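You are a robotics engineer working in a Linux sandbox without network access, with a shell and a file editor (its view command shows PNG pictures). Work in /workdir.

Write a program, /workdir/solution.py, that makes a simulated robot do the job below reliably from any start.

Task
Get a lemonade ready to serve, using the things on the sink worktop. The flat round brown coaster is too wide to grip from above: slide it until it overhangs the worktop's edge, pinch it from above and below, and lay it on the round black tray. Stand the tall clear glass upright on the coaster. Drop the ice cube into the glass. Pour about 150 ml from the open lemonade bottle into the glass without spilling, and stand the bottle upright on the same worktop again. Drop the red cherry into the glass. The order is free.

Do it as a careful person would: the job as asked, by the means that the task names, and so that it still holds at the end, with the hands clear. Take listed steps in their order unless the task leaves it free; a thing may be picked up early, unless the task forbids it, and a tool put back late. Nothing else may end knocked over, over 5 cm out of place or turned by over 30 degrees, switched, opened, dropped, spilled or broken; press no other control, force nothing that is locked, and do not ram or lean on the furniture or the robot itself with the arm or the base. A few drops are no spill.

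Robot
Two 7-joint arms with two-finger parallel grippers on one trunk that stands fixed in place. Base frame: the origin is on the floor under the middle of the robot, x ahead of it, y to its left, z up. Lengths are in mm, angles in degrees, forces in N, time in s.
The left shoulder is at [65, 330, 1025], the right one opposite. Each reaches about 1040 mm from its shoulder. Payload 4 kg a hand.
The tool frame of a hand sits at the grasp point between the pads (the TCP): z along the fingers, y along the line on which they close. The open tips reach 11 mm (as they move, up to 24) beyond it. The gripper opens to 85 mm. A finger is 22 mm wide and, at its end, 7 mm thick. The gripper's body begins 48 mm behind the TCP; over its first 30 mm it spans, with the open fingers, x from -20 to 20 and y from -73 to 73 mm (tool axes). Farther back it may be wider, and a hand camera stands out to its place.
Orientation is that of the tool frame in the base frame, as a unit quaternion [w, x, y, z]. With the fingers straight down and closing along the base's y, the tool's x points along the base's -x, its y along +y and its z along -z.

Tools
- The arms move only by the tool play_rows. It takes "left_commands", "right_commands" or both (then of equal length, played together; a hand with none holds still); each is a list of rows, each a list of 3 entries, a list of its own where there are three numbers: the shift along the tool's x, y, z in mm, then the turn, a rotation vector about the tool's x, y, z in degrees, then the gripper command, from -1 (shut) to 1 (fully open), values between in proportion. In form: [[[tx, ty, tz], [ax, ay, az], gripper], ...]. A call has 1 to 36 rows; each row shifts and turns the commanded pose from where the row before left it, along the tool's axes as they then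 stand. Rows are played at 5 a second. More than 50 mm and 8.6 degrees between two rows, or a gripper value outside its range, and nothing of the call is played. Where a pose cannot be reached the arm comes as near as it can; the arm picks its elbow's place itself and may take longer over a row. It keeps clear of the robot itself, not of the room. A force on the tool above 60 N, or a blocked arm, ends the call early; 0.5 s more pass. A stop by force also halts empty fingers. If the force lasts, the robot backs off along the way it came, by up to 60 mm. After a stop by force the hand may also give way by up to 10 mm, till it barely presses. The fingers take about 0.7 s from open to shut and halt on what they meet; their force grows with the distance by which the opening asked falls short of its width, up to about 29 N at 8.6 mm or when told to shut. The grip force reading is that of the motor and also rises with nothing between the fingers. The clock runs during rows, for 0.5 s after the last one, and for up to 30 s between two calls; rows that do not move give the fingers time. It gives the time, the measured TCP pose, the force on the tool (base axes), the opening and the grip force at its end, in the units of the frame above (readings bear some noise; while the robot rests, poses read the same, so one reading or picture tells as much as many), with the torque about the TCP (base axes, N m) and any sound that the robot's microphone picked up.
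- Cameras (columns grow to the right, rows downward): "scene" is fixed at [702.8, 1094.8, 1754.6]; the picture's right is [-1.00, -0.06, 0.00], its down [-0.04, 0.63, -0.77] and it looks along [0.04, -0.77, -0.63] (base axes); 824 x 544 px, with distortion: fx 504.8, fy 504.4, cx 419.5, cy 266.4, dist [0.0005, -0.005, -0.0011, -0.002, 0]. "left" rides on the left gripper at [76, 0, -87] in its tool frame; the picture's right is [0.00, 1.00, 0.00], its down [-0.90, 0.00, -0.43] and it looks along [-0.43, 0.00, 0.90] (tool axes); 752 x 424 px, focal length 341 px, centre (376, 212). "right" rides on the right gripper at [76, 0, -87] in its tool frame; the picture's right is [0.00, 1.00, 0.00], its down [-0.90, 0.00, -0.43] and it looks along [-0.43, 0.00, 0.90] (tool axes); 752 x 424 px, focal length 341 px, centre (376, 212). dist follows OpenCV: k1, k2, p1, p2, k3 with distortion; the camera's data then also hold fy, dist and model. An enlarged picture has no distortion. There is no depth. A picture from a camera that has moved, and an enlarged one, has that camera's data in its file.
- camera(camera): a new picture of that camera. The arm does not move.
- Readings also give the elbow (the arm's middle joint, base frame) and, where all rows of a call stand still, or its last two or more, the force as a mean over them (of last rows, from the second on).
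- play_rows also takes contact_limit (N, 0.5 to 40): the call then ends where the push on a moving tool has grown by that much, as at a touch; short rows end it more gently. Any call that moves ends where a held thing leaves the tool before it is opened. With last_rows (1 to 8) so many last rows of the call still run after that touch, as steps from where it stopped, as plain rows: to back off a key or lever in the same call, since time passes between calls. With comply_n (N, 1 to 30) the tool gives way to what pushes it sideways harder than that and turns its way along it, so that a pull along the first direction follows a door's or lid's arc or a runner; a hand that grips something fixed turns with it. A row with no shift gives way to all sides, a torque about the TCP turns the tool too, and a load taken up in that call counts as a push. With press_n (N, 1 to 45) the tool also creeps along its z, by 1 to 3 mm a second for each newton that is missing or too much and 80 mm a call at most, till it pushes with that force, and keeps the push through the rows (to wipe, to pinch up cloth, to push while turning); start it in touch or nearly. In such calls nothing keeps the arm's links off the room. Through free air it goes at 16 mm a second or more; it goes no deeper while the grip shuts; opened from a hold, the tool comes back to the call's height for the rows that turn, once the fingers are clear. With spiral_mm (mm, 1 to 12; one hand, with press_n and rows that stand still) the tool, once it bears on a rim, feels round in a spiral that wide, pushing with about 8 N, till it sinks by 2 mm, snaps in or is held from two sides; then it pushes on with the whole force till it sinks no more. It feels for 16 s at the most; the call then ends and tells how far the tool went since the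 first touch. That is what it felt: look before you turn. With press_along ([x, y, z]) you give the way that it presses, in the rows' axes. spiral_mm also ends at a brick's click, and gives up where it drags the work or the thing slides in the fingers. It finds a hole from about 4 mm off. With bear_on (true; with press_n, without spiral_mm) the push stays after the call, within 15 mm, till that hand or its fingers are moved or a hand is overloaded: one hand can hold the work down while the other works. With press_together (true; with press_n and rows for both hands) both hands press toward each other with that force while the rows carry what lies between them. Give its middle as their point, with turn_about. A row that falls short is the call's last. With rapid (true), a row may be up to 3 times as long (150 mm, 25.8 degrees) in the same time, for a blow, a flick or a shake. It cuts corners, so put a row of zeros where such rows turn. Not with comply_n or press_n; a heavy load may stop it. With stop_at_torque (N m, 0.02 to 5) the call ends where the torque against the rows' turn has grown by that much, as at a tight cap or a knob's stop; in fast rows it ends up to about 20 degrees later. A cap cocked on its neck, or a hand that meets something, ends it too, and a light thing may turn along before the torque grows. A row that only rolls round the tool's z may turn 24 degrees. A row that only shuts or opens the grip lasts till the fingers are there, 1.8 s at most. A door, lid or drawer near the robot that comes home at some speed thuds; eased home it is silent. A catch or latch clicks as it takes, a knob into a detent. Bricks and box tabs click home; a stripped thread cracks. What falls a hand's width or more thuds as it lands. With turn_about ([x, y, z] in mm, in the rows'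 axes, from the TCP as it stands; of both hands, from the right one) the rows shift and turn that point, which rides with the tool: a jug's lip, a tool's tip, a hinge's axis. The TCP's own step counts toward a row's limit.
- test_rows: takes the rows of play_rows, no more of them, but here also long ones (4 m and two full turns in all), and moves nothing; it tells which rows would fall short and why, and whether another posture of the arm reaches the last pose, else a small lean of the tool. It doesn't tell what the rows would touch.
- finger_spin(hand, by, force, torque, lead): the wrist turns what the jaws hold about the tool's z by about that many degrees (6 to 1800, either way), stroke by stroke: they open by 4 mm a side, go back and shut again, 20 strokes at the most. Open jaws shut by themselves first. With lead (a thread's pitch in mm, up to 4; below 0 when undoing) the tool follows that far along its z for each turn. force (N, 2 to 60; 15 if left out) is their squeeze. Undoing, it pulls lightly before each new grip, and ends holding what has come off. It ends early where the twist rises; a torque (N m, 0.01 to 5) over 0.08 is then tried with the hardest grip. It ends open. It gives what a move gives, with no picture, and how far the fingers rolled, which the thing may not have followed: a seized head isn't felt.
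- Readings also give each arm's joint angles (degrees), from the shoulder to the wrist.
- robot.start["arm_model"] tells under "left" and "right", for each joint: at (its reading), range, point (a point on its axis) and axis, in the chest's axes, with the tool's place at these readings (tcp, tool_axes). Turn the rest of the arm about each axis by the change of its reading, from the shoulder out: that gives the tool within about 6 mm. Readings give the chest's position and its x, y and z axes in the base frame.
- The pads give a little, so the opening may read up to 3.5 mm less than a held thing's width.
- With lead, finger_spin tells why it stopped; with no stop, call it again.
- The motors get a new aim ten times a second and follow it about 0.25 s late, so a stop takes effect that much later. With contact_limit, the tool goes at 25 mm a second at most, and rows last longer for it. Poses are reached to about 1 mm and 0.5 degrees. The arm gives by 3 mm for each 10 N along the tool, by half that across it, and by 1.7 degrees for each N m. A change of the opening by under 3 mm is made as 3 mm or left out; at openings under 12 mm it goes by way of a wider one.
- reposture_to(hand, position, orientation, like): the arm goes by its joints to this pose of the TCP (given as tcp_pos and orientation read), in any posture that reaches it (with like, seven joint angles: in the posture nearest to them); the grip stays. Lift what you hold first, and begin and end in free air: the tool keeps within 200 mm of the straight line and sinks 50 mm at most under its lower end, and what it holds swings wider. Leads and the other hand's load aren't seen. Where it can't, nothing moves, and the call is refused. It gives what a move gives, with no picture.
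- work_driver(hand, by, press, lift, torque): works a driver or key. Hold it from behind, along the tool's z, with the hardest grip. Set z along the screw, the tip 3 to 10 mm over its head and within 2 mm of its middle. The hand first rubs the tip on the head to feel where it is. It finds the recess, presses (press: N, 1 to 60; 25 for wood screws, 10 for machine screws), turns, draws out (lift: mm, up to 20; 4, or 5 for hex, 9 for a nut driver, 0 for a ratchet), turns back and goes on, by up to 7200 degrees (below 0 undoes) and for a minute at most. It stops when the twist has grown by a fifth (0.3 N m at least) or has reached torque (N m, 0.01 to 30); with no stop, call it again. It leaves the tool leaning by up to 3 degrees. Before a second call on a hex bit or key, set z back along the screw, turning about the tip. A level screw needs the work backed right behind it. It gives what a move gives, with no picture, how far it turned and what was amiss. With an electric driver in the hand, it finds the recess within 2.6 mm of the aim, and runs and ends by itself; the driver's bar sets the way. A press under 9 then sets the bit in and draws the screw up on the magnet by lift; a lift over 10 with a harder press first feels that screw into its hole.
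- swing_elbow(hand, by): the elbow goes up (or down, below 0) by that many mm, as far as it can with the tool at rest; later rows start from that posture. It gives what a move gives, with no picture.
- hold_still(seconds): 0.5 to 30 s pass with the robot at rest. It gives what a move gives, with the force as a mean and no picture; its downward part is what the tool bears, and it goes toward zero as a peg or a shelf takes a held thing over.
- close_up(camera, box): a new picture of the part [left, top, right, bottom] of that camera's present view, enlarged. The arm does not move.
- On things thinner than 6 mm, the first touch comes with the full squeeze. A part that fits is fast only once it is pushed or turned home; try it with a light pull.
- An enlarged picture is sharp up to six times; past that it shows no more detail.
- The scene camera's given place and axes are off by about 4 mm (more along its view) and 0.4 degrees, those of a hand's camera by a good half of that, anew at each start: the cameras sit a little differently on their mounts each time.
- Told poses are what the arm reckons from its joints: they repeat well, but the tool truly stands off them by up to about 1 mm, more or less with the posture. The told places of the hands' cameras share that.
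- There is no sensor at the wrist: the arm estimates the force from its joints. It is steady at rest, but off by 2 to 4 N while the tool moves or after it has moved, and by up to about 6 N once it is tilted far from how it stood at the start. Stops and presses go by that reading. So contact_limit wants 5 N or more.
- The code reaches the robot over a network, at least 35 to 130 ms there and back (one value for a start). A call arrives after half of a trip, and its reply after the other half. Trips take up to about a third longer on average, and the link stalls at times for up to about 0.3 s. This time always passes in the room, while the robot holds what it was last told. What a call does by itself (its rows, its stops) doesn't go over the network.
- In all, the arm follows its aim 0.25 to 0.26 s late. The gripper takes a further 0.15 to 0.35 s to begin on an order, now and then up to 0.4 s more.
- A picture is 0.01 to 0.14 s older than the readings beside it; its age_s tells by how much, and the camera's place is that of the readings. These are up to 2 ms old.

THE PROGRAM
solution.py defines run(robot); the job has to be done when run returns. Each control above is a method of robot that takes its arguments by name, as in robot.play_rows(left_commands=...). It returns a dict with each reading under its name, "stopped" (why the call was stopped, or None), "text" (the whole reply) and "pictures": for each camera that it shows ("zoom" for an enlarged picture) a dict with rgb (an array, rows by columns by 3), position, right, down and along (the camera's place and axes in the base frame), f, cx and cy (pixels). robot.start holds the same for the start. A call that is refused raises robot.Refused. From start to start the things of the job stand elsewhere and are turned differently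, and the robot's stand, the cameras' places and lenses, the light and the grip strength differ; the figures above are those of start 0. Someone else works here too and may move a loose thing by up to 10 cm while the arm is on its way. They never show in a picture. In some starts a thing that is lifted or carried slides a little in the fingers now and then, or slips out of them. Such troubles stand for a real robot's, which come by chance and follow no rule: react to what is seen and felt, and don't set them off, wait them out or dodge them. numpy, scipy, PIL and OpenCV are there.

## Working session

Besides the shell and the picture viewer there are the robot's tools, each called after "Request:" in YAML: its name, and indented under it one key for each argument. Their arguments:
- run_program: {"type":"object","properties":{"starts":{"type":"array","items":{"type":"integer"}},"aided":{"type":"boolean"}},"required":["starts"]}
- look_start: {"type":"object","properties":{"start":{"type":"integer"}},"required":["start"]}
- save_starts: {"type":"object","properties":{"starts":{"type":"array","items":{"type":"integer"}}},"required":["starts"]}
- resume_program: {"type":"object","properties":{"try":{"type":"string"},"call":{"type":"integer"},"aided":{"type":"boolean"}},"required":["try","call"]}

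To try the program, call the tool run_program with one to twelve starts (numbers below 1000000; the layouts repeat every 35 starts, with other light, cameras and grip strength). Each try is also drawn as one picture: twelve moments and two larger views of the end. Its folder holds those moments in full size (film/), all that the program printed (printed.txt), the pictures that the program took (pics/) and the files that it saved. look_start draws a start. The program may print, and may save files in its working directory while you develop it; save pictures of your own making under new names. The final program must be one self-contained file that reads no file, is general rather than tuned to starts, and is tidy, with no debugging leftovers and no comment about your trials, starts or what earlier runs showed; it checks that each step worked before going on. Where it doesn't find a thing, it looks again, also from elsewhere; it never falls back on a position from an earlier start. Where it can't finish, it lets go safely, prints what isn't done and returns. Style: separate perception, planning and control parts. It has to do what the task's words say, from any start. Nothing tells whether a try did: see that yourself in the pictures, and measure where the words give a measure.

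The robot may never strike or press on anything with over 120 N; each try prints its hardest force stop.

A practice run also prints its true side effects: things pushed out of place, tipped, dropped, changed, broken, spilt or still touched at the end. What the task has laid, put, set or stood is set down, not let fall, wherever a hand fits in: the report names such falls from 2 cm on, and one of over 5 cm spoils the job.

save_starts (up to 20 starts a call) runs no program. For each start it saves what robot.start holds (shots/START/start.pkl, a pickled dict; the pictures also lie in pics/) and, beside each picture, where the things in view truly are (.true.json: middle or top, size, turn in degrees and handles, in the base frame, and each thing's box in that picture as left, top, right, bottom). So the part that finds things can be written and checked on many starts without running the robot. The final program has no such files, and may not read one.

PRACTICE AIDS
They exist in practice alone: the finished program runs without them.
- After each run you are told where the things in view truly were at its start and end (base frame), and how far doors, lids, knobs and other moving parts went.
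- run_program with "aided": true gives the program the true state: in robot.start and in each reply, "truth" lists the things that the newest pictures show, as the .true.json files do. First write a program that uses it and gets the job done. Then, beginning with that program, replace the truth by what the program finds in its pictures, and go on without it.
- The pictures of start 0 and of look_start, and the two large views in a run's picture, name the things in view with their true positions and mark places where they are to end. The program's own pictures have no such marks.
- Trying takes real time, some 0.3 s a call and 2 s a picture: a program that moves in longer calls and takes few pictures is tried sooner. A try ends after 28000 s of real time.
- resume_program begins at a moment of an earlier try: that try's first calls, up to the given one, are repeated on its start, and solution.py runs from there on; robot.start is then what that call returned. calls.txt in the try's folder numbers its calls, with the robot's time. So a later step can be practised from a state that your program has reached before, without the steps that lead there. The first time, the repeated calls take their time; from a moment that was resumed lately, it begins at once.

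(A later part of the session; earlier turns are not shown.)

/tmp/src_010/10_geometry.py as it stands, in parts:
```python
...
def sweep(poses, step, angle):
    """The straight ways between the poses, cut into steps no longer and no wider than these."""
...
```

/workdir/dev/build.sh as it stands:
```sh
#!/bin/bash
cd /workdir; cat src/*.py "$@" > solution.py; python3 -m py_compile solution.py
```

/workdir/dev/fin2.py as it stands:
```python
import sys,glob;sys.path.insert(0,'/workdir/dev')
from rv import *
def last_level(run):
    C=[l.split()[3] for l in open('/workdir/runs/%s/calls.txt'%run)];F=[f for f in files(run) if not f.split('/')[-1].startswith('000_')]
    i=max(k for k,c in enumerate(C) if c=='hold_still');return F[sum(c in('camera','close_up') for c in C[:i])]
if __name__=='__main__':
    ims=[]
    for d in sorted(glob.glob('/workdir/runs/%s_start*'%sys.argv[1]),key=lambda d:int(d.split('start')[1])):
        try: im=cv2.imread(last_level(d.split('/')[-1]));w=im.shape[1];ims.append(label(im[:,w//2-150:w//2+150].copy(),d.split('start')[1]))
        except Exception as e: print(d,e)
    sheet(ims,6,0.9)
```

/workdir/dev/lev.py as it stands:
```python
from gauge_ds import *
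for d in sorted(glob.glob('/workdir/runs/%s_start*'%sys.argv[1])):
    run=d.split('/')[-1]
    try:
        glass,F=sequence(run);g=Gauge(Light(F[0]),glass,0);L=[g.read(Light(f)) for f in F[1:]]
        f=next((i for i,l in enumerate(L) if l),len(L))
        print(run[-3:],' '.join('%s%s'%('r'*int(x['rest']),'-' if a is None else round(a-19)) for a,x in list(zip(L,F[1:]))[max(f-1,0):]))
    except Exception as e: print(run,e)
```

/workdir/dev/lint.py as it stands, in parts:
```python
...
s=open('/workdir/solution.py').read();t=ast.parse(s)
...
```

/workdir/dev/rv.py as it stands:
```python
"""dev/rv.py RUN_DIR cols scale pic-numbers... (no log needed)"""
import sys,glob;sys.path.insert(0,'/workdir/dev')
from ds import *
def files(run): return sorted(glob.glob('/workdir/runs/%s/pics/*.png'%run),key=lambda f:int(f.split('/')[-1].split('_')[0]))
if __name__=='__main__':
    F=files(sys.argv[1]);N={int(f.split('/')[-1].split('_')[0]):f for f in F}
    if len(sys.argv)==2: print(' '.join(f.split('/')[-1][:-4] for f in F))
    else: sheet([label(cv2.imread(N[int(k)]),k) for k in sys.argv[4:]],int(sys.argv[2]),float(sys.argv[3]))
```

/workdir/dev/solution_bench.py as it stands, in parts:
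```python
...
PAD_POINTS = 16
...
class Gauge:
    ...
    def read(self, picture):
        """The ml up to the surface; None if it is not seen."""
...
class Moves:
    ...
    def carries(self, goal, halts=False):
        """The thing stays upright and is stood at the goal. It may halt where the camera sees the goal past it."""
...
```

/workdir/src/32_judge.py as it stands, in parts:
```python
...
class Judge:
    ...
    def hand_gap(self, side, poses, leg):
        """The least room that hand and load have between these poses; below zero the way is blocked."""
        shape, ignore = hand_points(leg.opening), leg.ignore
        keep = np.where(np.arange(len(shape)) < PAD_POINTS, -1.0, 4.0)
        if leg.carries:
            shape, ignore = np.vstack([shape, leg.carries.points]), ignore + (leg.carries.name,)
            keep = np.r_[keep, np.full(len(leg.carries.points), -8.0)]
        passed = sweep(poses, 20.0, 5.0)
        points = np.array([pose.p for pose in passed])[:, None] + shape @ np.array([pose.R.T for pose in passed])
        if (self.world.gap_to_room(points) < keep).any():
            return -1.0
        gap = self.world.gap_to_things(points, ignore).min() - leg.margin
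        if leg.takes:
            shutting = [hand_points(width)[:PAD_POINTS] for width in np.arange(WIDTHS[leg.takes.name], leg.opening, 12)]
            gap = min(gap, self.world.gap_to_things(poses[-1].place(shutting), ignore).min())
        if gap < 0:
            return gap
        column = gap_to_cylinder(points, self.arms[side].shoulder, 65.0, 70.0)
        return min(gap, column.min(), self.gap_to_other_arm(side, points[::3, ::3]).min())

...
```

```bash
cd /workdir; export OMP_NUM_THREADS=1 OPENBLAS_NUM_THREADS=1; grep -n -A14 "^def sweep" src/10_geometry.py
python - <<'EOF'
p='src/32_judge.py';s=open(p).read()
old='''        keep = np.where(np.arange(len(shape)) < PAD_POINTS, -1.0, 4.0)
        if leg.carries:
            shape, ignore = np.vstack([shape, leg.carries.points]), ignore + (leg.carries.name,)
            keep = np.r_[keep, np.full(len(leg.carries.points), -8.0)]
        passed = sweep(poses, 20.0, 5.0)
'''
new='''        keep, passed = np.where(np.arange(len(shape)) < PAD_POINTS, -1.0, 4.0), sweep(poses, 20.0, 5.0)
        if leg.carries:
            shape, ignore = np.vstack([shape, leg.carries.points]), ignore + (leg.carries.name,)
            keep = np.r_[keep, np.full(len(leg.carries.points), -8.0)]
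            passed = passed[1:] or passed    # a loaded hand is at its first pose already, however tight that is
'''
assert s.count(old)==1;open(p,'w').write(s.replace(old,new))
EOF
dev/build.sh; python dev/lint.py; cd dev; python t_272.py | tail -8; cat mock.py | head -40
```

```text
101:def sweep(poses, step, angle):
102-    """The straight ways between the poses, cut into steps no longer and no wider than these."""
103-    passed = poses[:1]
104-    for a, b in zip(poses, poses[1:]):
105-        distance, degrees = a.gap(b)
106-        count = 1 + int(max(distance / step, degrees / angle))
107-        passed += a.toward(b, np.arange(1, count + 1) / count)
108-    return passed
unused ['run']
stage ['plan']
2396 lines; prints 3 open 0 []
2.2 hand gap 38.2 cost [1.89] [np.float64(98.9), np.float64(98.0), np.float64(42.0), np.float64(38.2)] [np.float64(92.0), np.float64(93.0), np.float64(185.0), np.float64(162.0)]
6 6
left 5.96 [ 442. -243.  913.] [ 84.  66.   4.  88. -75. -79. 114.]
left 5.97 [ 442. -243.  913.] [ 89.  67.  12.  88. 100.  73. -67.]
left 5.97 [ 442. -243.  913.] [ 84.  66.   4.  88. -75. -79. -66.]
left 6.0 [ 441. -233.  913.] [ 81.  63.   4. 100. -61. -79. 103.]
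left 6.0 [ 441. -233.  913.] [ 81.  63.   4. 100. -61. -79. -77.]
left 6.21 [ 442. -243.  913.] [ 84.  66.   4.  88. -75. -79. 114.]
"""Kinematic stand-in for the robot, for checking the program's logic offline."""
import sys,os,time,pickle,json; sys.path.insert(0,'/workdir'); sys.path.insert(0,'/workdir/dev')
import importlib.util
src=''.join(open(f).read() for f in sorted(__import__('glob').glob('/workdir/src/*.py'))+['/workdir/dev/log.py','/workdir/dev/truth.py']);fn='/tmp/mock_%d.py'%os.getpid();open(fn,'w').write(src)
spec=importlib.util.spec_from_file_location('solution',fn);S=importlib.util.module_from_spec(spec);sys.modules['solution']=S;spec.loader.exec_module(S)
from solution import np,Pose,Rotation,UP,vec,heading,turn,apart
from t_plan import true_world,arms_of
NAMES={'tray':'round tray','coaster':'coaster','glass':'tall glass','ice':'ice cube','bottle':'lemonade bottle','cherry':'cocktail cherry','cap':'lid'}
H={'tray':24,'coaster':6,'glass':150,'ice':24,'bottle':233,'cherry':19,'cap':16};WID={'coaster':6,'glass':62,'ice':26,'bottle':58,'cherry':20}
class Mock:
    class Refused(Exception): pass
    def __init__(s,n,seed=None):
        s.d=pickle.load(open(f'/workdir/shots/{n%35}/start.pkl','rb'));s.W=true_world(n%35);s.arms=arms_of(n%35);s.clock=0
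        s.q={k:np.array(s.d[k+'_joint angles']) for k in S.SIDES};s.w={k:85. for k in S.SIDES};s.held={k:None for k in S.SIDES}
        s.P={k:s.fk(k) for k in S.SIDES};s.rng=np.random.default_rng(n);s.move=n>=35;s.moved=set();s.hits=[];s.vol=0.;s.tilt=0.;s.a0=s.rng.uniform(74,87);s.k=s.rng.uniform(8,20);s.y=s.rng.uniform(20,30);s.t=0.;s.hist=[(0,0.)];s.tilts=[(0,0.)];s.slip=n>=70
        s.start={**s.d,**s.reply()};s.start['pictures']=s.d['pictures']
    def fk(s,k):
        p,R,_,_=s.arms[k].forward(s.q[k][None]);return Pose(p[0],R[0])
    def truth(s):
        w=s.W.worktop
        T=[dict(name=NAMES[k],centre=list((p+UP*H[k]/2).round()),foot_top_z=[round(p[2]),0],yaw=s.W.ice_yaw,tilt=0) for k,p in s.W.places.items()]
        T+=[dict(name=n,centre=list(c[0]),foot_top_z=[910,0],tilt=0) for n,c in zip(('spray bottle','washing-up liquid'),s.W.clutter)]
        return T+[dict(name='right sink unit worktop',yaw=w.azimuth-90)]
    def flow(s):
        while s.t<s.clock:
            s.t+=.05
            if s.tilts[-1][0]<s.t-1 and s.tilts[-1][1]<60: continue
            a=np.interp(s.t-.25,*zip(*s.tilts[-60:]));s.vol+=.05*s.k*max(0,a-s.a0-s.vol/s.y)**1.3;s.hist.append((s.t,s.vol))
    def seen_volume(s): s.flow();v=np.interp(s.clock-.3,*zip(*s.hist));s.clock+=.3;return v
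    def reply(s,stopped=None,text=''):
        s.flow();r=dict(stopped=stopped,text=text,clock=s.clock,truth=s.truth())
        for k in S.SIDES:
            x,y,z,w=Rotation.from_matrix(s.P[k].R).as_quat()
            r.update({k+'_tcp_pos':s.P[k].p,k+'_orientation':[w,x,y,z],k+'_joint angles':s.q[k],k+'_gripper_width':round(s.w[k],1),k+'_finger_force':28 if s.held[k] else 0,k+'_wrist_force':[0,0,0]})
        return r
    def camera(s,camera): s.clock+=.2;return dict(s.reply(),pictures={camera:s.d['pictures'][camera]})
    def close_up(s,camera,box): s.clock+=.2;return dict(s.reply(),pictures={'zoom':s.d['pictures'][camera]})
    def hold_still(s,seconds): s.clock+=seconds; return s.reply()
    def reposture_to(s,hand,position,orientation,like):
        s.q[hand]=np.array(like);s.P[hand]=s.fk(hand);s.clock+=6;return s.reply()
```

```bash
cd /workdir; export OMP_NUM_THREADS=1 OPENBLAS_NUM_THREADS=1; sed -i 's/passed = passed\[1:\] or passed    #/passed = passed[1:]    #/' src/32_judge.py; dev/build.sh; python dev/lint.py; diff solution.py dev/solution_final3.py; cd dev; (timeout 560 python mock.py $(seq 0 2 34) > /tmp/ma.txt 2>&1 & timeout 560 python mock.py $(seq 1 2 33) > /tmp/mb.txt 2>&1; wait); cat /tmp/ma.txt /tmp/mb.txt | cut -c1-200 | tail -90
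```

```text
unused ['run']
stage ['plan']
2396 lines; prints 3 open 0 []
1053c1053
<         keep, passed = np.where(np.arange(len(shape)) < PAD_POINTS, -1.0, 4.0), sweep(poses, 20.0, 5.0)
---
>         keep = np.where(np.arange(len(shape)) < PAD_POINTS, -1.0, 4.0)
1057c1057
<             passed = passed[1:]    # a loaded hand is at its first pose already, however tight that is
---
>         passed = sweep(poses, 20.0, 5.0)
0 OK sim 347 cpu 12 vol 149 swings 8 hits [] []
2 OK sim 331 cpu 21 vol 147 swings 8 hits [] []
4 OK sim 395 cpu 24 vol 149 swings 13 hits [] []
6 OK sim 332 cpu 20 vol 154 swings 6 hits [] []
8 OK sim 356 cpu 16 vol 149 swings 12 hits [] []
10 OK sim 370 cpu 16 vol 148 swings 8 hits [] ['lay the coaster on the tray: the glass was in the way.']
12 OK sim 338 cpu 18 vol 151 swings 9 hits [] []
14 OK sim 375 cpu 17 vol 149 swings 12 hits [] []
16 OK sim 361 cpu 13 vol 151 swings 13 hits [] []
18 OK sim 336 cpu 21 vol 149 swings 8 hits [] []
20 OK sim 349 cpu 38 vol 152 swings 13 hits [] []
22 OK sim 343 cpu 12 vol 149 swings 8 hits [] []
24 OK sim 332 cpu 14 vol 153 swings 9 hits [] []
26 OK sim 355 cpu 74 vol 150 swings 7 hits [] []
28 OK sim 344 cpu 17 vol 154 swings 9 hits [] []
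30 OK sim 359 cpu 15 vol 150 swings 11 hits [] []
32 OK sim 353 cpu 13 vol 146 swings 13 hits [] []
34 OK sim 340 cpu 13 vol 153 swings 10 hits [] []
1 OK sim 359 cpu 27 vol 153 swings 13 hits [] []
3 OK sim 337 cpu 17 vol 149 swings 11 hits [] ['ch [27.66154279]', 'ch [57.88400266]', 'ch [39.56639542]', 'ch [27.65294618]', 'ch [18.47086771]', 'ch [10.68144904]']
5 OK sim 379 cpu 20 vol 153 swings 14 hits [] []
7 OK sim 339 cpu 16 vol 155 swings 8 hits [] []
9 OK sim 354 cpu 23 vol 155 swings 12 hits [] []
11 OK sim 331 cpu 40 vol 151 swings 6 hits [] []
13 OK sim 379 cpu 23 vol 155 swings 16 hits [] []
15 OK sim 351 cpu 14 vol 154 swings 8 hits [] []
17 OK sim 378 cpu 18 vol 149 swings 11 hits [] ['lay the coaster on the tray: the glass was in the way.']
19 OK sim 348 cpu 15 vol 151 swings 11 hits [] []
21 OK sim 354 cpu 14 vol 153 swings 12 hits [] []
23 OK sim 357 cpu 32 vol 149 swings 10 hits [] []
25 OK sim 328 cpu 13 vol 150 swings 9 hits [] []
27 OK sim 372 cpu 15 vol 153 swings 14 hits [] []
29 OK sim 353 cpu 17 vol 155 swings 13 hits [] []
31 OK sim 363 cpu 15 vol 149 swings 12 hits [] []
33 OK sim 345 cpu 21 vol 147 swings 10 hits [] []
```

```bash
cd /workdir; cp solution.py dev/solution_final4.py
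```

```text
(no output)
```

Request:
run_program:
  starts: [278,279,280,281,282,283,284,285,286,287,288,307]

```text
start 278: the program ran to its end; ended at 509 s after 420 calls; force stops 0; side effects: none; picture: runs/052_start278/film.png
truly, at the start (base frame, mm): coaster middle [629.0, -438.0, 913.0], turned -145.0 degrees; round tray middle [720.0, 50.0, 922.0], turned 180.0 degrees; tall glass middle [845.0, -256.0, 985.0], turned -108.0 degrees; ice cube middle [775.0, 283.0, 922.0], turned 104.0 degrees; lemonade bottle middle [588.0, 537.0, 1026.0], turned -159.0 degrees; right sink unit worktop top [788.0, 90.0, 910.0], turned -90.0 degrees; cocktail cherry middle [560.0, -130.0, 919.0], turned 180.0 degrees
truly, at the end (base frame, mm): coaster middle [721.0, 54.0, 917.0], turned -162.0 degrees; round tray middle [720.0, 50.0, 922.0], turned 180.0 degrees; tall glass middle [721.0, 55.0, 995.0], turned -83.0 degrees; lemonade bottle middle [584.0, 536.0, 1026.0], turned -154.0 degrees; right sink unit worktop top [788.0, 90.0, 910.0], turned -90.0 degrees
truly, parts that move: spray bottle trigger turns from 0 (shut) to 20 (open) degrees: -0 at the start, -0 to -0 on the way, -0 at the end; sink unit cupboard door turns from 0 (shut) to 94 (open) degrees: 0 at the start, 0 to 0 on the way, 0 at the end
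While trying to lay the coaster on the tray: the coaster is not in sight.
The lemonade is ready.

start 279: the program ran to its end; ended at 462 s after 386 calls; force stops 0; side effects: none; picture: runs/052_start279/film.png
truly, at the start (base frame, mm): coaster middle [785.0, -131.0, 913.0], turned 139.0 degrees; round tray middle [720.0, 150.0, 922.0], turned 180.0 degrees; tall glass middle [816.0, -265.0, 985.0], turned 114.0 degrees; ice cube middle [551.0, 387.0, 922.0], turned -55.0 degrees; lemonade bottle middle [561.0, 470.0, 1026.0], turned 117.0 degrees; right sink unit worktop top [788.0, 190.0, 910.0], turned -90.0 degrees; cocktail cherry middle [560.0, -30.0, 919.0], turned 180.0 degrees
truly, at the end (base frame, mm): coaster middle [717.0, 148.0, 917.0], turned -169.0 degrees; round tray middle [720.0, 150.0, 922.0], turned 180.0 degrees; tall glass middle [714.0, 146.0, 995.0], turned 161.0 degrees; lemonade bottle middle [555.0, 470.0, 1026.0], turned 118.0 degrees; right sink unit worktop top [788.0, 190.0, 910.0], turned -90.0 degrees; lid middle [850.0, 500.0, 918.0], turned 180.0 degrees
truly, parts that move: spray bottle trigger turns from 0 (shut) to 20 (open) degrees: -0 at the start, -0 to -0 on the way, -0 at the end; sink unit cupboard door turns from 0 (shut) to 94 (open) degrees: 0 at the start, 0 to 0 on the way, 0 at the end
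While trying to lay the coaster on the tray: the coaster does not overhang far enough.
The lemonade is ready.

start 280: the program ran to its end; ended at 483 s after 394 calls; force stops 0; side effects: none; picture: runs/052_start280/film.png
truly, at the start (base frame, mm): coaster middle [642.0, -441.0, 913.0], turned 153.0 degrees; round tray middle [770.0, 50.0, 922.0], turned 180.0 degrees; tall glass middle [787.0, -449.0, 985.0], turned 128.0 degrees; ice cube middle [573.0, 356.0, 922.0], turned 114.0 degrees; lemonade bottle middle [766.0, 587.0, 1026.0], turned -25.0 degrees; right sink unit worktop top [838.0, 90.0, 910.0], turned -90.0 degrees; cocktail cherry middle [610.0, -130.0, 919.0], turned 180.0 degrees
truly, at the end (base frame, mm): coaster middle [772.0, 52.0, 917.0], turned 151.0 degrees; round tray middle [770.0, 50.0, 922.0], turned 180.0 degrees; tall glass middle [772.0, 54.0, 995.0], turned 150.0 degrees; lemonade bottle middle [764.0, 586.0, 1026.0], turned -25.0 degrees; right sink unit worktop top [838.0, 90.0, 910.0], turned -90.0 degrees; lid middle [900.0, 400.0, 918.0], turned 180.0 degrees
truly, parts that move: spray bottle trigger turns from 0 (shut) to 20 (open) degrees: -0 at the start, -0 to -0 on the way, -0 at the end; sink unit cupboard door turns from 0 (shut) to 94 (open) degrees: 0 at the start, 0 to 0 on the way, 0 at the end
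The lemonade is ready.

start 281: the program ran to its end; ended at 464 s after 363 calls; force stops 0; side effects: none; picture: runs/052_start281/film.png
truly, at the start (base frame, mm): coaster middle [641.0, -342.0, 913.0], turned -108.0 degrees; round tray middle [720.0, 50.0, 922.0], turned 180.0 degrees; tall glass middle [588.0, -205.0, 985.0], turned 107.0 degrees; ice cube middle [573.0, 474.0, 922.0], turned 170.0 degrees; lemonade bottle middle [678.0, 361.0, 1026.0], turned -29.0 degrees; right sink unit worktop top [788.0, 90.0, 910.0], turned -90.0 degrees; cocktail cherry middle [560.0, -130.0, 919.0], turned 180.0 degrees
truly, at the end (base frame, mm): coaster middle [721.0, 51.0, 917.0], turned -118.0 degrees; round tray middle [720.0, 50.0, 922.0], turned 180.0 degrees; tall glass middle [724.0, 53.0, 995.0], turned 79.0 degrees; lemonade bottle middle [680.0, 357.0, 1026.0], turned -102.0 degrees; right sink unit worktop top [788.0, 90.0, 910.0], turned -90.0 degrees; lid middle [850.0, 400.0, 918.0], turned 180.0 degrees
truly, parts that move: spray bottle trigger turns from 0 (shut) to 20 (open) degrees: -0 at the start, -0 to -0 on the way, -0 at the end
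The lemonade is ready.

start 282: the program ran to its end; ended at 450 s after 396 calls; force stops 0; side effects: none; picture: runs/052_start282/film.png
truly, at the start (base frame, mm): coaster middle [724.0, -350.0, 913.0], turned 75.0 degrees; round tray middle [820.0, 50.0, 922.0], turned 180.0 degrees; tall glass middle [865.0, -358.0, 985.0], turned 49.0 degrees; ice cube middle [612.0, 431.0, 922.0], turned -161.0 degrees; lemonade bottle middle [921.0, 491.0, 1026.0], turned -136.0 degrees; right sink unit worktop top [888.0, 90.0, 910.0], turned -90.0 degrees; cocktail cherry middle [660.0, -130.0, 919.0], turned 180.0 degrees
truly, at the end (base frame, mm): coaster middle [821.0, 53.0, 917.0], turned 57.0 degrees; round tray middle [820.0, 50.0, 922.0], turned 180.0 degrees; tall glass middle [819.0, 55.0, 995.0], turned 78.0 degrees; lemonade bottle middle [921.0, 490.0, 1026.0], turned -136.0 degrees; right sink unit worktop top [888.0, 90.0, 910.0], turned -90.0 degrees; lid middle [950.0, 400.0, 918.0], turned 180.0 degrees; washing-up liquid middle [1098.0, 190.0, 1022.0], turned -100.0 degrees
truly, parts that move: spray bottle trigger turns from 0 (shut) to 20 (open) degrees: -0 at the start, -0 to -0 on the way, -0 at the end; sink unit cupboard door turns from 0 (shut) to 94 (open) degrees: 0 at the start, 0 to 0 on the way, 0 at the end
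While trying to lay the coaster on the tray: the coaster does not overhang far enough.
The lemonade is ready.

start 283: the program ran to its end; ended at 430 s after 368 calls; force stops 0; side effects: none; picture: runs/052_start283/film.png
truly, at the start (base frame, mm): coaster middle [534.0, -479.0, 913.0], turned 0.0 degrees; round tray middle [720.0, -50.0, 922.0], turned 180.0 degrees; tall glass middle [802.0, -306.0, 985.0], turned -15.0 degrees; ice cube middle [642.0, 280.0, 922.0], turned 47.0 degrees; lemonade bottle middle [792.0, 380.0, 1026.0], turned 156.0 degrees; right sink unit worktop top [788.0, -10.0, 910.0], turned -90.0 degrees; cocktail cherry middle [560.0, -230.0, 919.0], turned 180.0 degrees
truly, at the end (base frame, mm): coaster middle [720.0, -54.0, 917.0], turned -4.0 degrees; round tray middle [720.0, -50.0, 922.0], turned 180.0 degrees; tall glass middle [718.0, -55.0, 995.0], turned 42.0 degrees; lemonade bottle middle [798.0, 379.0, 1026.0], turned 156.0 degrees; right sink unit worktop top [788.0, -10.0, 910.0], turned -90.0 degrees; lid middle [850.0, 300.0, 918.0], turned 180.0 degrees; washing-up liquid middle [998.0, 90.0, 1022.0], turned -100.0 degrees
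truly, parts that move: spray bottle trigger turns from 0 (shut) to 20 (open) degrees: -0 at the start, -0 to -0 on the way, -0 at the end
The lemonade is ready.

start 284: the program ran to its end; ended at 512 s after 426 calls; force stops 0; side effects: none; picture: runs/052_start284/film.png
truly, at the start (base frame, mm): coaster middle [182.0, -715.0, 913.0], turned 174.0 degrees; round tray middle [544.0, -474.0, 922.0], turned 135.0 degrees; tall glass middle [445.0, -911.0, 985.0], turned 61.0 degrees; ice cube middle [427.0, -283.0, 922.0], turned -133.0 degrees; lemonade bottle middle [908.0, -185.0, 1026.0], turned 2.0 degrees; right sink unit worktop top [621.0, -493.0, 910.0], turned -135.0 degrees; cocktail cherry middle [304.0, -488.0, 919.0], turned 135.0 degrees
truly, at the end (base frame, mm): coaster middle [545.0, -471.0, 917.0], turned -137.0 degrees; round tray middle [544.0, -474.0, 922.0], turned 135.0 degrees; tall glass middle [544.0, -471.0, 995.0], turned 41.0 degrees; lemonade bottle middle [905.0, -187.0, 1026.0], turned -1.0 degrees; right sink unit worktop top [621.0, -493.0, 910.0], turned -135.0 degrees; lid middle [884.0, -318.0, 918.0], turned 135.0 degrees; washing-up liquid middle [840.0, -571.0, 1022.0], turned -145.0 degrees
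truly, parts that move: spray bottle trigger turns from 0 (shut) to 20 (open) degrees: -0 at the start, -0 to -0 on the way, -0 at the end; sink unit cupboard door turns from 0 (shut) to 94 (open) degrees: 0 at the start, 0 to 0 on the way, 0 at the end
The lemonade is ready.

start 285: the program ran to its end; ended at 489 s after 384 calls; force stops 0; side effects: none; picture: runs/052_start285/film.png
truly, at the start (base frame, mm): coaster middle [624.0, -229.0, 913.0], turned 148.0 degrees; round tray middle [720.0, 50.0, 922.0], turned 180.0 degrees; tall glass middle [810.0, -311.0, 985.0], turned -133.0 degrees; ice cube middle [782.0, 284.0, 922.0], turned -84.0 degrees; lemonade bottle middle [518.0, 434.0, 1026.0], turned 46.0 degrees; right sink unit worktop top [788.0, 90.0, 910.0], turned -90.0 degrees; cocktail cherry middle [560.0, -130.0, 919.0], turned 180.0 degrees; lid middle [850.0, 400.0, 918.0], turned 180.0 degrees
truly, at the end (base frame, mm): coaster middle [720.0, 49.0, 917.0], turned 139.0 degrees; round tray middle [720.0, 50.0, 922.0], turned 180.0 degrees; tall glass middle [719.0, 45.0, 995.0], turned -90.0 degrees; lemonade bottle middle [521.0, 431.0, 1026.0], turned 31.0 degrees; right sink unit worktop top [788.0, 90.0, 910.0], turned -90.0 degrees
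truly, parts that move: sink unit cupboard door turns from 0 (shut) to 94 (open) degrees: 0 at the start, 0 to 0 on the way, 0 at the end; spray bottle trigger turns from 0 (shut) to 20 (open) degrees: -0 at the start, -0 to -0 on the way, -0 at the end
The lemonade is ready.

start 286: the program ran to its end; ended at 376 s after 369 calls; force stops 0; side effects: none; picture: runs/052_start286/film.png
truly, at the start (base frame, mm): coaster middle [633.0, 45.0, 913.0], turned 110.0 degrees; round tray middle [720.0, 350.0, 922.0], turned 180.0 degrees; tall glass middle [954.0, -102.0, 985.0], turned 33.0 degrees; ice cube middle [557.0, 577.0, 922.0], turned 129.0 degrees; lemonade bottle middle [656.0, 792.0, 1026.0], turned -173.0 degrees; right sink unit worktop top [788.0, 391.0, 910.0], turned -90.0 degrees; cocktail cherry middle [560.0, 170.0, 919.0], turned -180.0 degrees
truly, at the end (base frame, mm): coaster middle [723.0, 352.0, 917.0], turned 116.0 degrees; round tray middle [720.0, 350.0, 922.0], turned -180.0 degrees; tall glass middle [722.0, 352.0, 995.0], turned 71.0 degrees; lemonade bottle middle [660.0, 791.0, 1026.0], turned -177.0 degrees; right sink unit worktop top [788.0, 391.0, 910.0], turned -90.0 degrees; lid middle [850.0, 700.0, 918.0], turned -180.0 degrees
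truly, parts that move: spray bottle trigger turns from 0 (shut) to 20 (open) degrees: -0 at the start, -0 to -0 on the way, -0 at the end
The lemonade is ready.

start 287: the program ran to its end; ended at 486 s after 379 calls; force stops 0; side effects: none; picture: runs/052_start287/film.png
truly, at the start (base frame, mm): coaster middle [695.0, -215.0, 913.0], turned 8.0 degrees; round tray middle [820.0, 50.0, 922.0], turned 180.0 degrees; tall glass middle [702.0, -343.0, 985.0], turned -9.0 degrees; ice cube middle [727.0, 362.0, 922.0], turned 28.0 degrees; lemonade bottle middle [613.0, 283.0, 1026.0], turned 171.0 degrees; right sink unit worktop top [888.0, 91.0, 910.0], turned -90.0 degrees; cocktail cherry middle [660.0, -130.0, 919.0], turned -180.0 degrees
truly, at the end (base frame, mm): coaster middle [823.0, 53.0, 917.0], turned 66.0 degrees; round tray middle [820.0, 50.0, 922.0], turned -180.0 degrees; tall glass middle [824.0, 50.0, 995.0], turned 49.0 degrees; lemonade bottle middle [615.0, 284.0, 1026.0], turned 170.0 degrees; right sink unit worktop top [888.0, 91.0, 910.0], turned -90.0 degrees
truly, parts that move: sink unit cupboard door turns from 0 (shut) to 94 (open) degrees: 0 at the start, 0 to 0 on the way, 0 at the end; spray bottle trigger turns from 0 (shut) to 20 (open) degrees: -0 at the start, -0 to -0 on the way, -0 at the end
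The lemonade is ready.

start 288: the program ran to its end; ended at 517 s after 371 calls; force stops 0; side effects: none; picture: runs/052_start288/film.png
truly, at the start (base frame, mm): coaster middle [647.0, -214.0, 913.0], turned 81.0 degrees; round tray middle [720.0, 50.0, 922.0], turned 180.0 degrees; tall glass middle [959.0, -305.0, 985.0], turned -76.0 degrees; ice cube middle [805.0, 387.0, 922.0], turned -161.0 degrees; lemonade bottle middle [582.0, 434.0, 1026.0], turned -144.0 degrees; right sink unit worktop top [788.0, 90.0, 910.0], turned -90.0 degrees; cocktail cherry middle [560.0, -130.0, 919.0], turned 180.0 degrees
truly, at the end (base frame, mm): coaster middle [720.0, 49.0, 917.0], turned 143.0 degrees; round tray middle [720.0, 50.0, 922.0], turned 180.0 degrees; tall glass middle [717.0, 51.0, 995.0], turned -46.0 degrees; lemonade bottle middle [577.0, 436.0, 1026.0], turned -139.0 degrees; right sink unit worktop top [788.0, 90.0, 910.0], turned -90.0 degrees; lid middle [850.0, 400.0, 918.0], turned 180.0 degrees
truly, parts that move: spray bottle trigger turns from 0 (shut) to 20 (open) degrees: -0 at the start, -0 to -0 on the way, -0 at the end; sink unit cupboard door turns from 0 (shut) to 94 (open) degrees: 0 at the start, 0 to 0 on the way, 0 at the end
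The lemonade is ready.

start 307: the program ran to its end; ended at 492 s after 377 calls; force stops 0; side effects: none; picture: runs/052_start307/film.png
truly, at the start (base frame, mm): coaster middle [717.0, -257.0, 913.0], turned 175.0 degrees; round tray middle [720.0, 150.0, 922.0], turned 180.0 degrees; tall glass middle [764.0, -136.0, 985.0], turned 1.0 degrees; ice cube middle [781.0, 419.0, 922.0], turned 116.0 degrees; lemonade bottle middle [619.0, 602.0, 1026.0], turned -28.0 degrees; right sink unit worktop top [788.0, 190.0, 910.0], turned -90.0 degrees; cocktail cherry middle [560.0, -30.0, 919.0], turned 180.0 degrees
truly, at the end (base frame, mm): coaster middle [720.0, 152.0, 917.0], turned 176.0 degrees; round tray middle [720.0, 150.0, 922.0], turned 180.0 degrees; tall glass middle [719.0, 151.0, 995.0], turned 7.0 degrees; lemonade bottle middle [621.0, 602.0, 1026.0], turned -38.0 degrees; right sink unit worktop top [788.0, 190.0, 910.0], turned -90.0 degrees; lid middle [850.0, 500.0, 918.0], turned 180.0 degrees
truly, parts that move: spray bottle trigger turns from 0 (shut) to 20 (open) degrees: -0 at the start, -0 to -0 on the way, -0 at the end
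The lemonade is ready.
```

```bash
cd /workdir; export OMP_NUM_THREADS=1 OPENBLAS_NUM_THREADS=1; python dev/fin2.py 052; cd dev; cp v.png v1.png; cp solution_final4.py solution_bench.py; python lev.py 052
```

```text
278 - 28 56 66 76 89 100 113 122 135 145 r143 142 142 145 145 143 147 155 r159
279 - -15 10 28 45 56 64 77 89 102 114 127 138 147 r150
280 - 1 18 42 57 67 78 88 98 111 123 135 141 146 149 152 r157
281 - 23 25 27 45 58 76 84 95 111 122 131 138 145 r150
282 - 17 24 38 50 63 76 86 97 107 122 133 141 145 149 r155
283 - 10 33 53 60 73 91 100 111 124 132 142 r147
284 - -7 13 28 53 67 76 83 98 109 122 133 145 r146
285 - 11 18 41 57 74 83 95 111 119 127 137 145 150 r155
286 - 25 24 17 27 50 67 78 87 95 108 121 137 145 r147
287 - 11 15 31 50 58 69 81 93 109 118 129 138 146 r149
288 - -4 11 39 51 62 74 93 103 112 119 133 145 r146
307 - 2 4 31 46 61 76 87 95 106 116 128 142 154 r157
```

View /workdir/dev/v1.png

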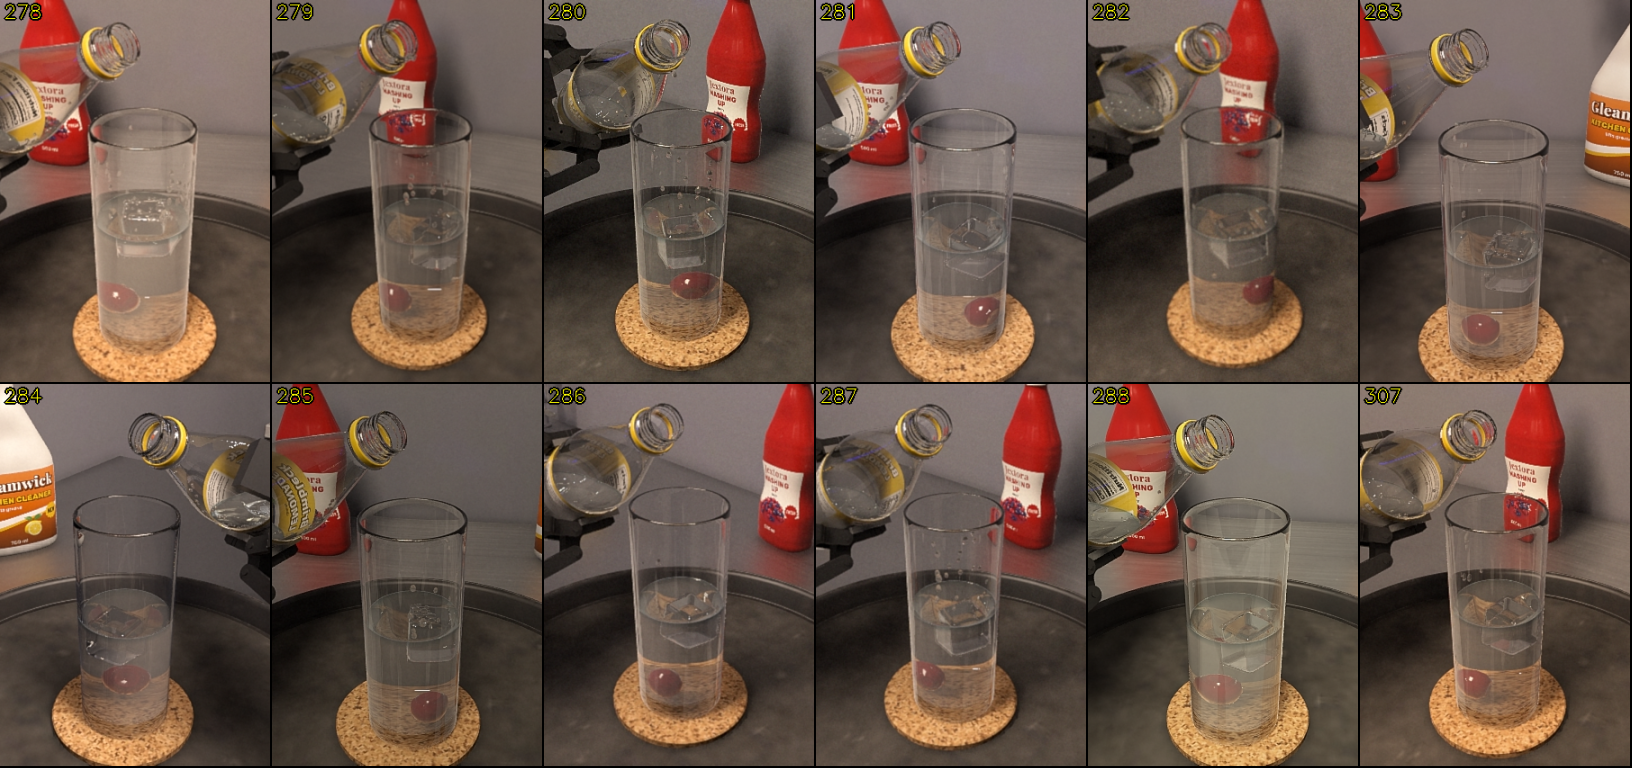

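```bash
cd /workdir; cat dev/cs.py dev/ov.py; for s in 278 279 282; do echo == $s; python dev/cs.py runs/052_start$s | cut -c1-1500 | head -20; done
```

```text
import sys
run=sys.argv[1];n=0;out=[]
for l in open('/workdir/runs/%s/calls.txt'%run):
    x=l.split()
    if x[3] in('camera','close_up'): n+=1;out.append(('c%d' if x[3]=='camera' else 'z%d')%n)
    elif x[3]=='play_rows': out.append('.')
    else: out.append('[%s@%s#%s]'%(x[3][:4],x[1],x[0]))
print(' '.join(out))
"""ov.py RUN cols scale ordinal-picture-numbers (as cs.py prints them)"""
import sys;sys.path.insert(0,'/workdir/dev')
from rv import *
F=[f for f in files(sys.argv[1]) if not f.split('/')[-1].startswith('000_')]
sheet([label(cv2.imread(F[int(k)-1]),k+' '+F[int(k)-1].split('/')[-1][:-4]) for k in sys.argv[4:]],int(sys.argv[2]),float(sys.argv[3]))
== 278
== 279
== 282Traceback (most recent call last):
  File "/workdir/dev/cs.py", line 3, in <module>
    for l in open('/workdir/runs/%s/calls.txt'%run):
             ~~~~^^^^^^^^^^^^^^^^^^^^^^^^^^^^^^^^^^
FileNotFoundError: [Errno 2] No such file or directory: '/workdir/runs/runs/052_start278/calls.txt'
Traceback (most recent call last):
  File "/workdir/dev/cs.py", line 3, in <module>
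    for l in open('/workdir/runs/%s/calls.txt'%run):
             ~~~~^^^^^^^^^^^^^^^^^^^^^^^^^^^^^^^^^^
FileNotFoundError: [Errno 2] No such file or directory: '/workdir/runs/runs/052_start279/calls.txt'
Traceback (most recent call last):
  File "/workdir/dev/cs.py", line 3, in <module>
    for l in open('/workdir/runs/%s/calls.txt'%run):
             ~~~~^^^^^^^^^^^^^^^^^^^^^^^^^^^^^^^^^^
FileNotFoundError: [Errno 2] No such file or directory: '/workdir/runs/runs/052_start282/calls.txt'
```

```bash
cd /workdir; for s in 278 279 282; do echo == $s; python dev/cs.py 052_start$s | cut -c1-1500; done
```

```text
== 278
c1 c2 c3 [repo@10.9#4] [test@11.1#5] . [test@15.5#7] c4 z5 . [repo@21.4#11] . [test@22.2#13] c6 z7 . [repo@32.2#17] . [test@33.0#19] c8 z9 [test@33.6#22] . [test@34.9#24] c10 z11 . [repo@47.2#28] [test@47.4#29] . [test@51.8#31] c12 z13 [test@52.3#34] . [test@53.6#36] c14 z15 . [repo@63.9#40] . [test@64.7#42] c16 z17 [test@65.2#45] . [test@66.5#47] c18 z19 . [repo@107.5#51] [test@107.7#52] . [test@113.5#54] c20 z21 [test@115.6#57] . [test@119.6#59] . [test@122.4#61] c22 z23 . c24 z25 . c26 z27 [test@126.4#70] . [test@131.2#72] c28 z29 . [repo@143.1#76] . [test@144.9#78] c30 z31 [test@146.1#81] . [test@149.5#83] c32 z33 . c34 z35 . c36 z37 . . . . . c38 z39 [test@163.8#99] . [test@167.0#101] c40 z41 . . . [test@173.7#107] . . c42 z43 . . . . c44 z45 [test@193.7#118] . [test@200.4#120] c46 z47 . c48 z49 . c50 z51 . c52 z53 . c54 z55 . . [test@209.2#137] . c56 . c57 . c58 . c59 . c60 . c61 . c62 c63 z64 . c65 . c66 . c67 . c68 . c69 . . . c70 z71 c72 z73 [test@237.6#171] . [test@242.6#173] . [test@246.6#175] c74 z75 . c76 z77 . . . [test@257.6#184] . . c78 z79 z80 . c81 z82 . . . z83 c84 z85 [test@274.8#199] . [test@278.9#201] . [test@282.8#203] c86 z87 . c88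 z89 . . . . . [test@293.7#214] . . c90 z91 z92 . c93 z94 . . . z95 c96 z97 [test@318.5#229] . [repo@342.7#231] . [repo@354.5#233] . [test@356.1#235] c98 z99 . c100 z101 . c102 z103 . c104 z105 . c106 z107 . . . . . [test@369.8#255] . c108 . c109 . c110 . c111 . c112 . c113 . c114 . c115 . c116 . c117 . c118 . c119 . [repo@39
== 279
c1 c2 c3 [repo@11.0#4] [repo@23.0#5] . [test@23.8#7] c4 z5 [test@24.3#10] . [test@25.5#12] c6 z7 . [repo@35.1#16] . [test@35.9#18] c8 z9 [test@36.4#21] . [test@37.6#23] c10 z11 . [repo@50.4#27] [test@50.6#28] . [test@55.4#30] c12 z13 . [repo@66.6#34] . [test@67.4#36] c14 z15 . [repo@77.3#40] . [test@78.1#42] c16 z17 [test@78.6#45] . [test@80.0#47] c18 z19 [test@110.2#50] . . [repo@131.2#53] . [test@133.3#55] c20 z21 [test@135.3#58] . [test@138.3#60] c22 z23 . c24 z25 . c26 z27 . . . . . c28 z29 [test@157.7#76] . [test@158.7#78] c30 z31 . c32 z33 . c34 z35 . . . . . c36 z37 [test@171.3#94] . [test@174.6#96] c38 z39 . . . [test@181.3#102] . . c40 z41 . . . . c42 z43 [test@197.7#113] . [test@202.4#115] c44 z45 . c46 z47 . c48 z49 . c50 z51 . c52 z53 . . [test@210.9#132] . c54 . c55 . c56 . c57 . c58 . c59 . c60 . c61 c62 z63 . c64 . c65 . c66 . c67 . c68 . . . c69 z70 c71 z72 . [repo@248.5#169] [test@248.6#170] . [test@253.5#172] c73 z74 . c75 z76 . . . [test@263.7#181] . . c77 z78 z79 . c80 z81 . . . z82 c83 z84 [test@280.6#196] . [test@284.2#198] . [test@288.5#200] c85 z86 . c87 z88 . . . . . [test@299.6#211] . . c89 z90 z91 . c92 z93 . . . z94 c95 z96 [test@322.2#226] . . . [repo@343.1#230] . [test@344.7#232] c97 z98 . c99 z100 . c101 z102 . c103 z104 . c105 z106 . . . [test@354.6#250] . c107 . c108 . c109 . c110 . c111 . c112 . c113 . c114 . c115 [repo@372.8#269] . [test@374.2#271] c116 z117 . z118 . z119 . z120 . z121 . z122 . z123 . z124 .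 z125 . z126 . z127 . z128 . z129 
== 282
c1 c2 c3 [test@3.0#4] . [repo@18.8#6] . [test@19.6#8] c4 z5 [test@20.0#11] . [test@21.2#13] c6 z7 . [repo@29.7#17] . [test@30.5#19] c8 z9 [test@31.0#22] . [test@32.3#24] c10 z11 . [repo@44.3#28] [repo@49.6#29] . [test@50.4#31] c12 z13 [test@50.9#34] . [test@52.1#36] c14 z15 . [repo@60.7#40] . [test@61.5#42] c16 z17 [test@62.0#45] . [test@63.3#47] c18 z19 . [repo@103.2#51] . [test@105.2#53] c20 z21 . [repo@115.2#57] [test@115.4#58] . [test@118.8#60] c22 z23 [test@120.6#63] . [test@124.1#65] . [test@127.3#67] c24 z25 . c26 z27 . c28 z29 . . . . . c30 z31 [test@141.9#83] . [test@143.3#85] c32 z33 . c34 z35 . c36 z37 . . . . . c38 z39 [test@156.6#101] . [test@161.1#103] c40 z41 . . . [test@167.4#109] . . c42 z43 . . . . c44 z45 [test@183.1#120] . [test@188.8#122] c46 z47 . c48 z49 . c50 z51 . c52 z53 . c54 z55 . . [test@196.9#139] . c56 . c57 . c58 . c59 . c60 . c61 . c62 . c63 c64 z65 . c66 . c67 . c68 . c69 . c70 . . . c71 z72 c73 z74 [test@227.1#175] . . [repo@242.0#178] . [test@243.9#180] c75 z76 . c77 z78 . . . [test@254.2#189] . . c79 z80 z81 . c82 z83 . . . z84 c85 z86 . [repo@282.8#205] [repo@290.2#206] . [test@292.0#208] c87 z88 . c89 z90 . . . . . [test@304.5#219] . . c91 z92 z93 . c94 z95 . . . z96 c97 z98 [test@319.4#234] . [repo@331.2#236] . [test@333.0#238] c99 z100 . c101 z102 . c103 z104 . c105 z106 . c107 z108 . . . . [test@344.6#257] . c109 . c110 . c111 . c112 . c113 . c114 . c115 . c116 . c117 . c118 [test@358.1#278] . [test@363.8#280] c119 z120 . z121 . z122 
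```

```bash
cd /workdir; python dev/ov.py 052_start278 5 0.5 20 22 24 32 38; cp dev/v.png /tmp/a.png; python dev/ov.py 052_start279 5 0.5 22 26 28 34 36; cp dev/v.png /tmp/b.png; python dev/ov.py 052_start282 5 0.5 24 28 30 36 38; cp dev/v.png /tmp/c.png; python - <<'EOF'
import cv2,numpy as np
I=[cv2.imread(f'/tmp/{k}.png') for k in 'abc'];w=min(i.shape[1] for i in I)
cv2.imwrite('/workdir/dev/v.png',np.vstack([i[:,:w] for i in I]))
EOF
```

```text
(no output)
```

View /workdir/dev/v.png

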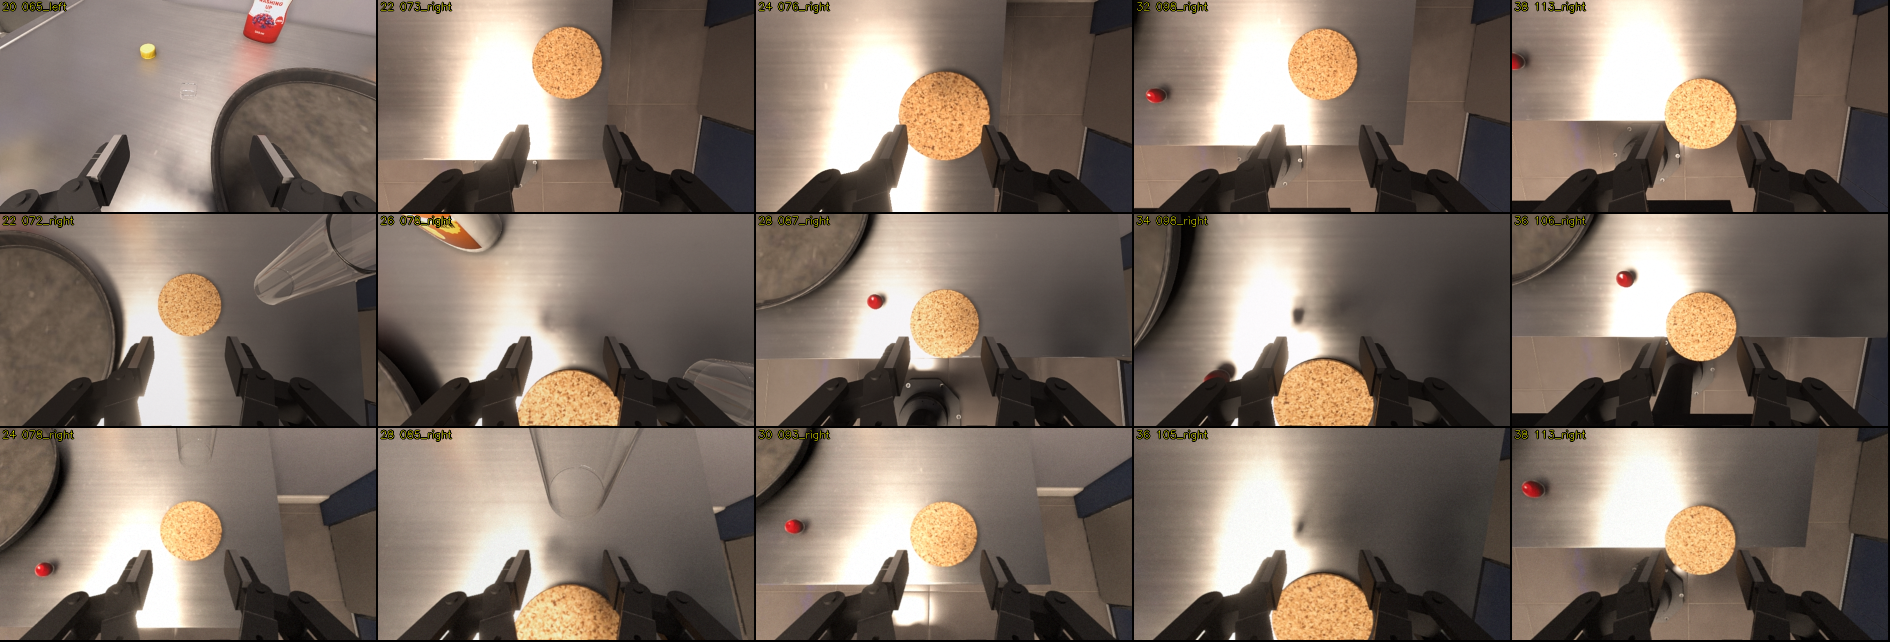

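```bash
cd /workdir; cmp solution.py dev/solution_final4.py && echo final4
```

```text
final4
```

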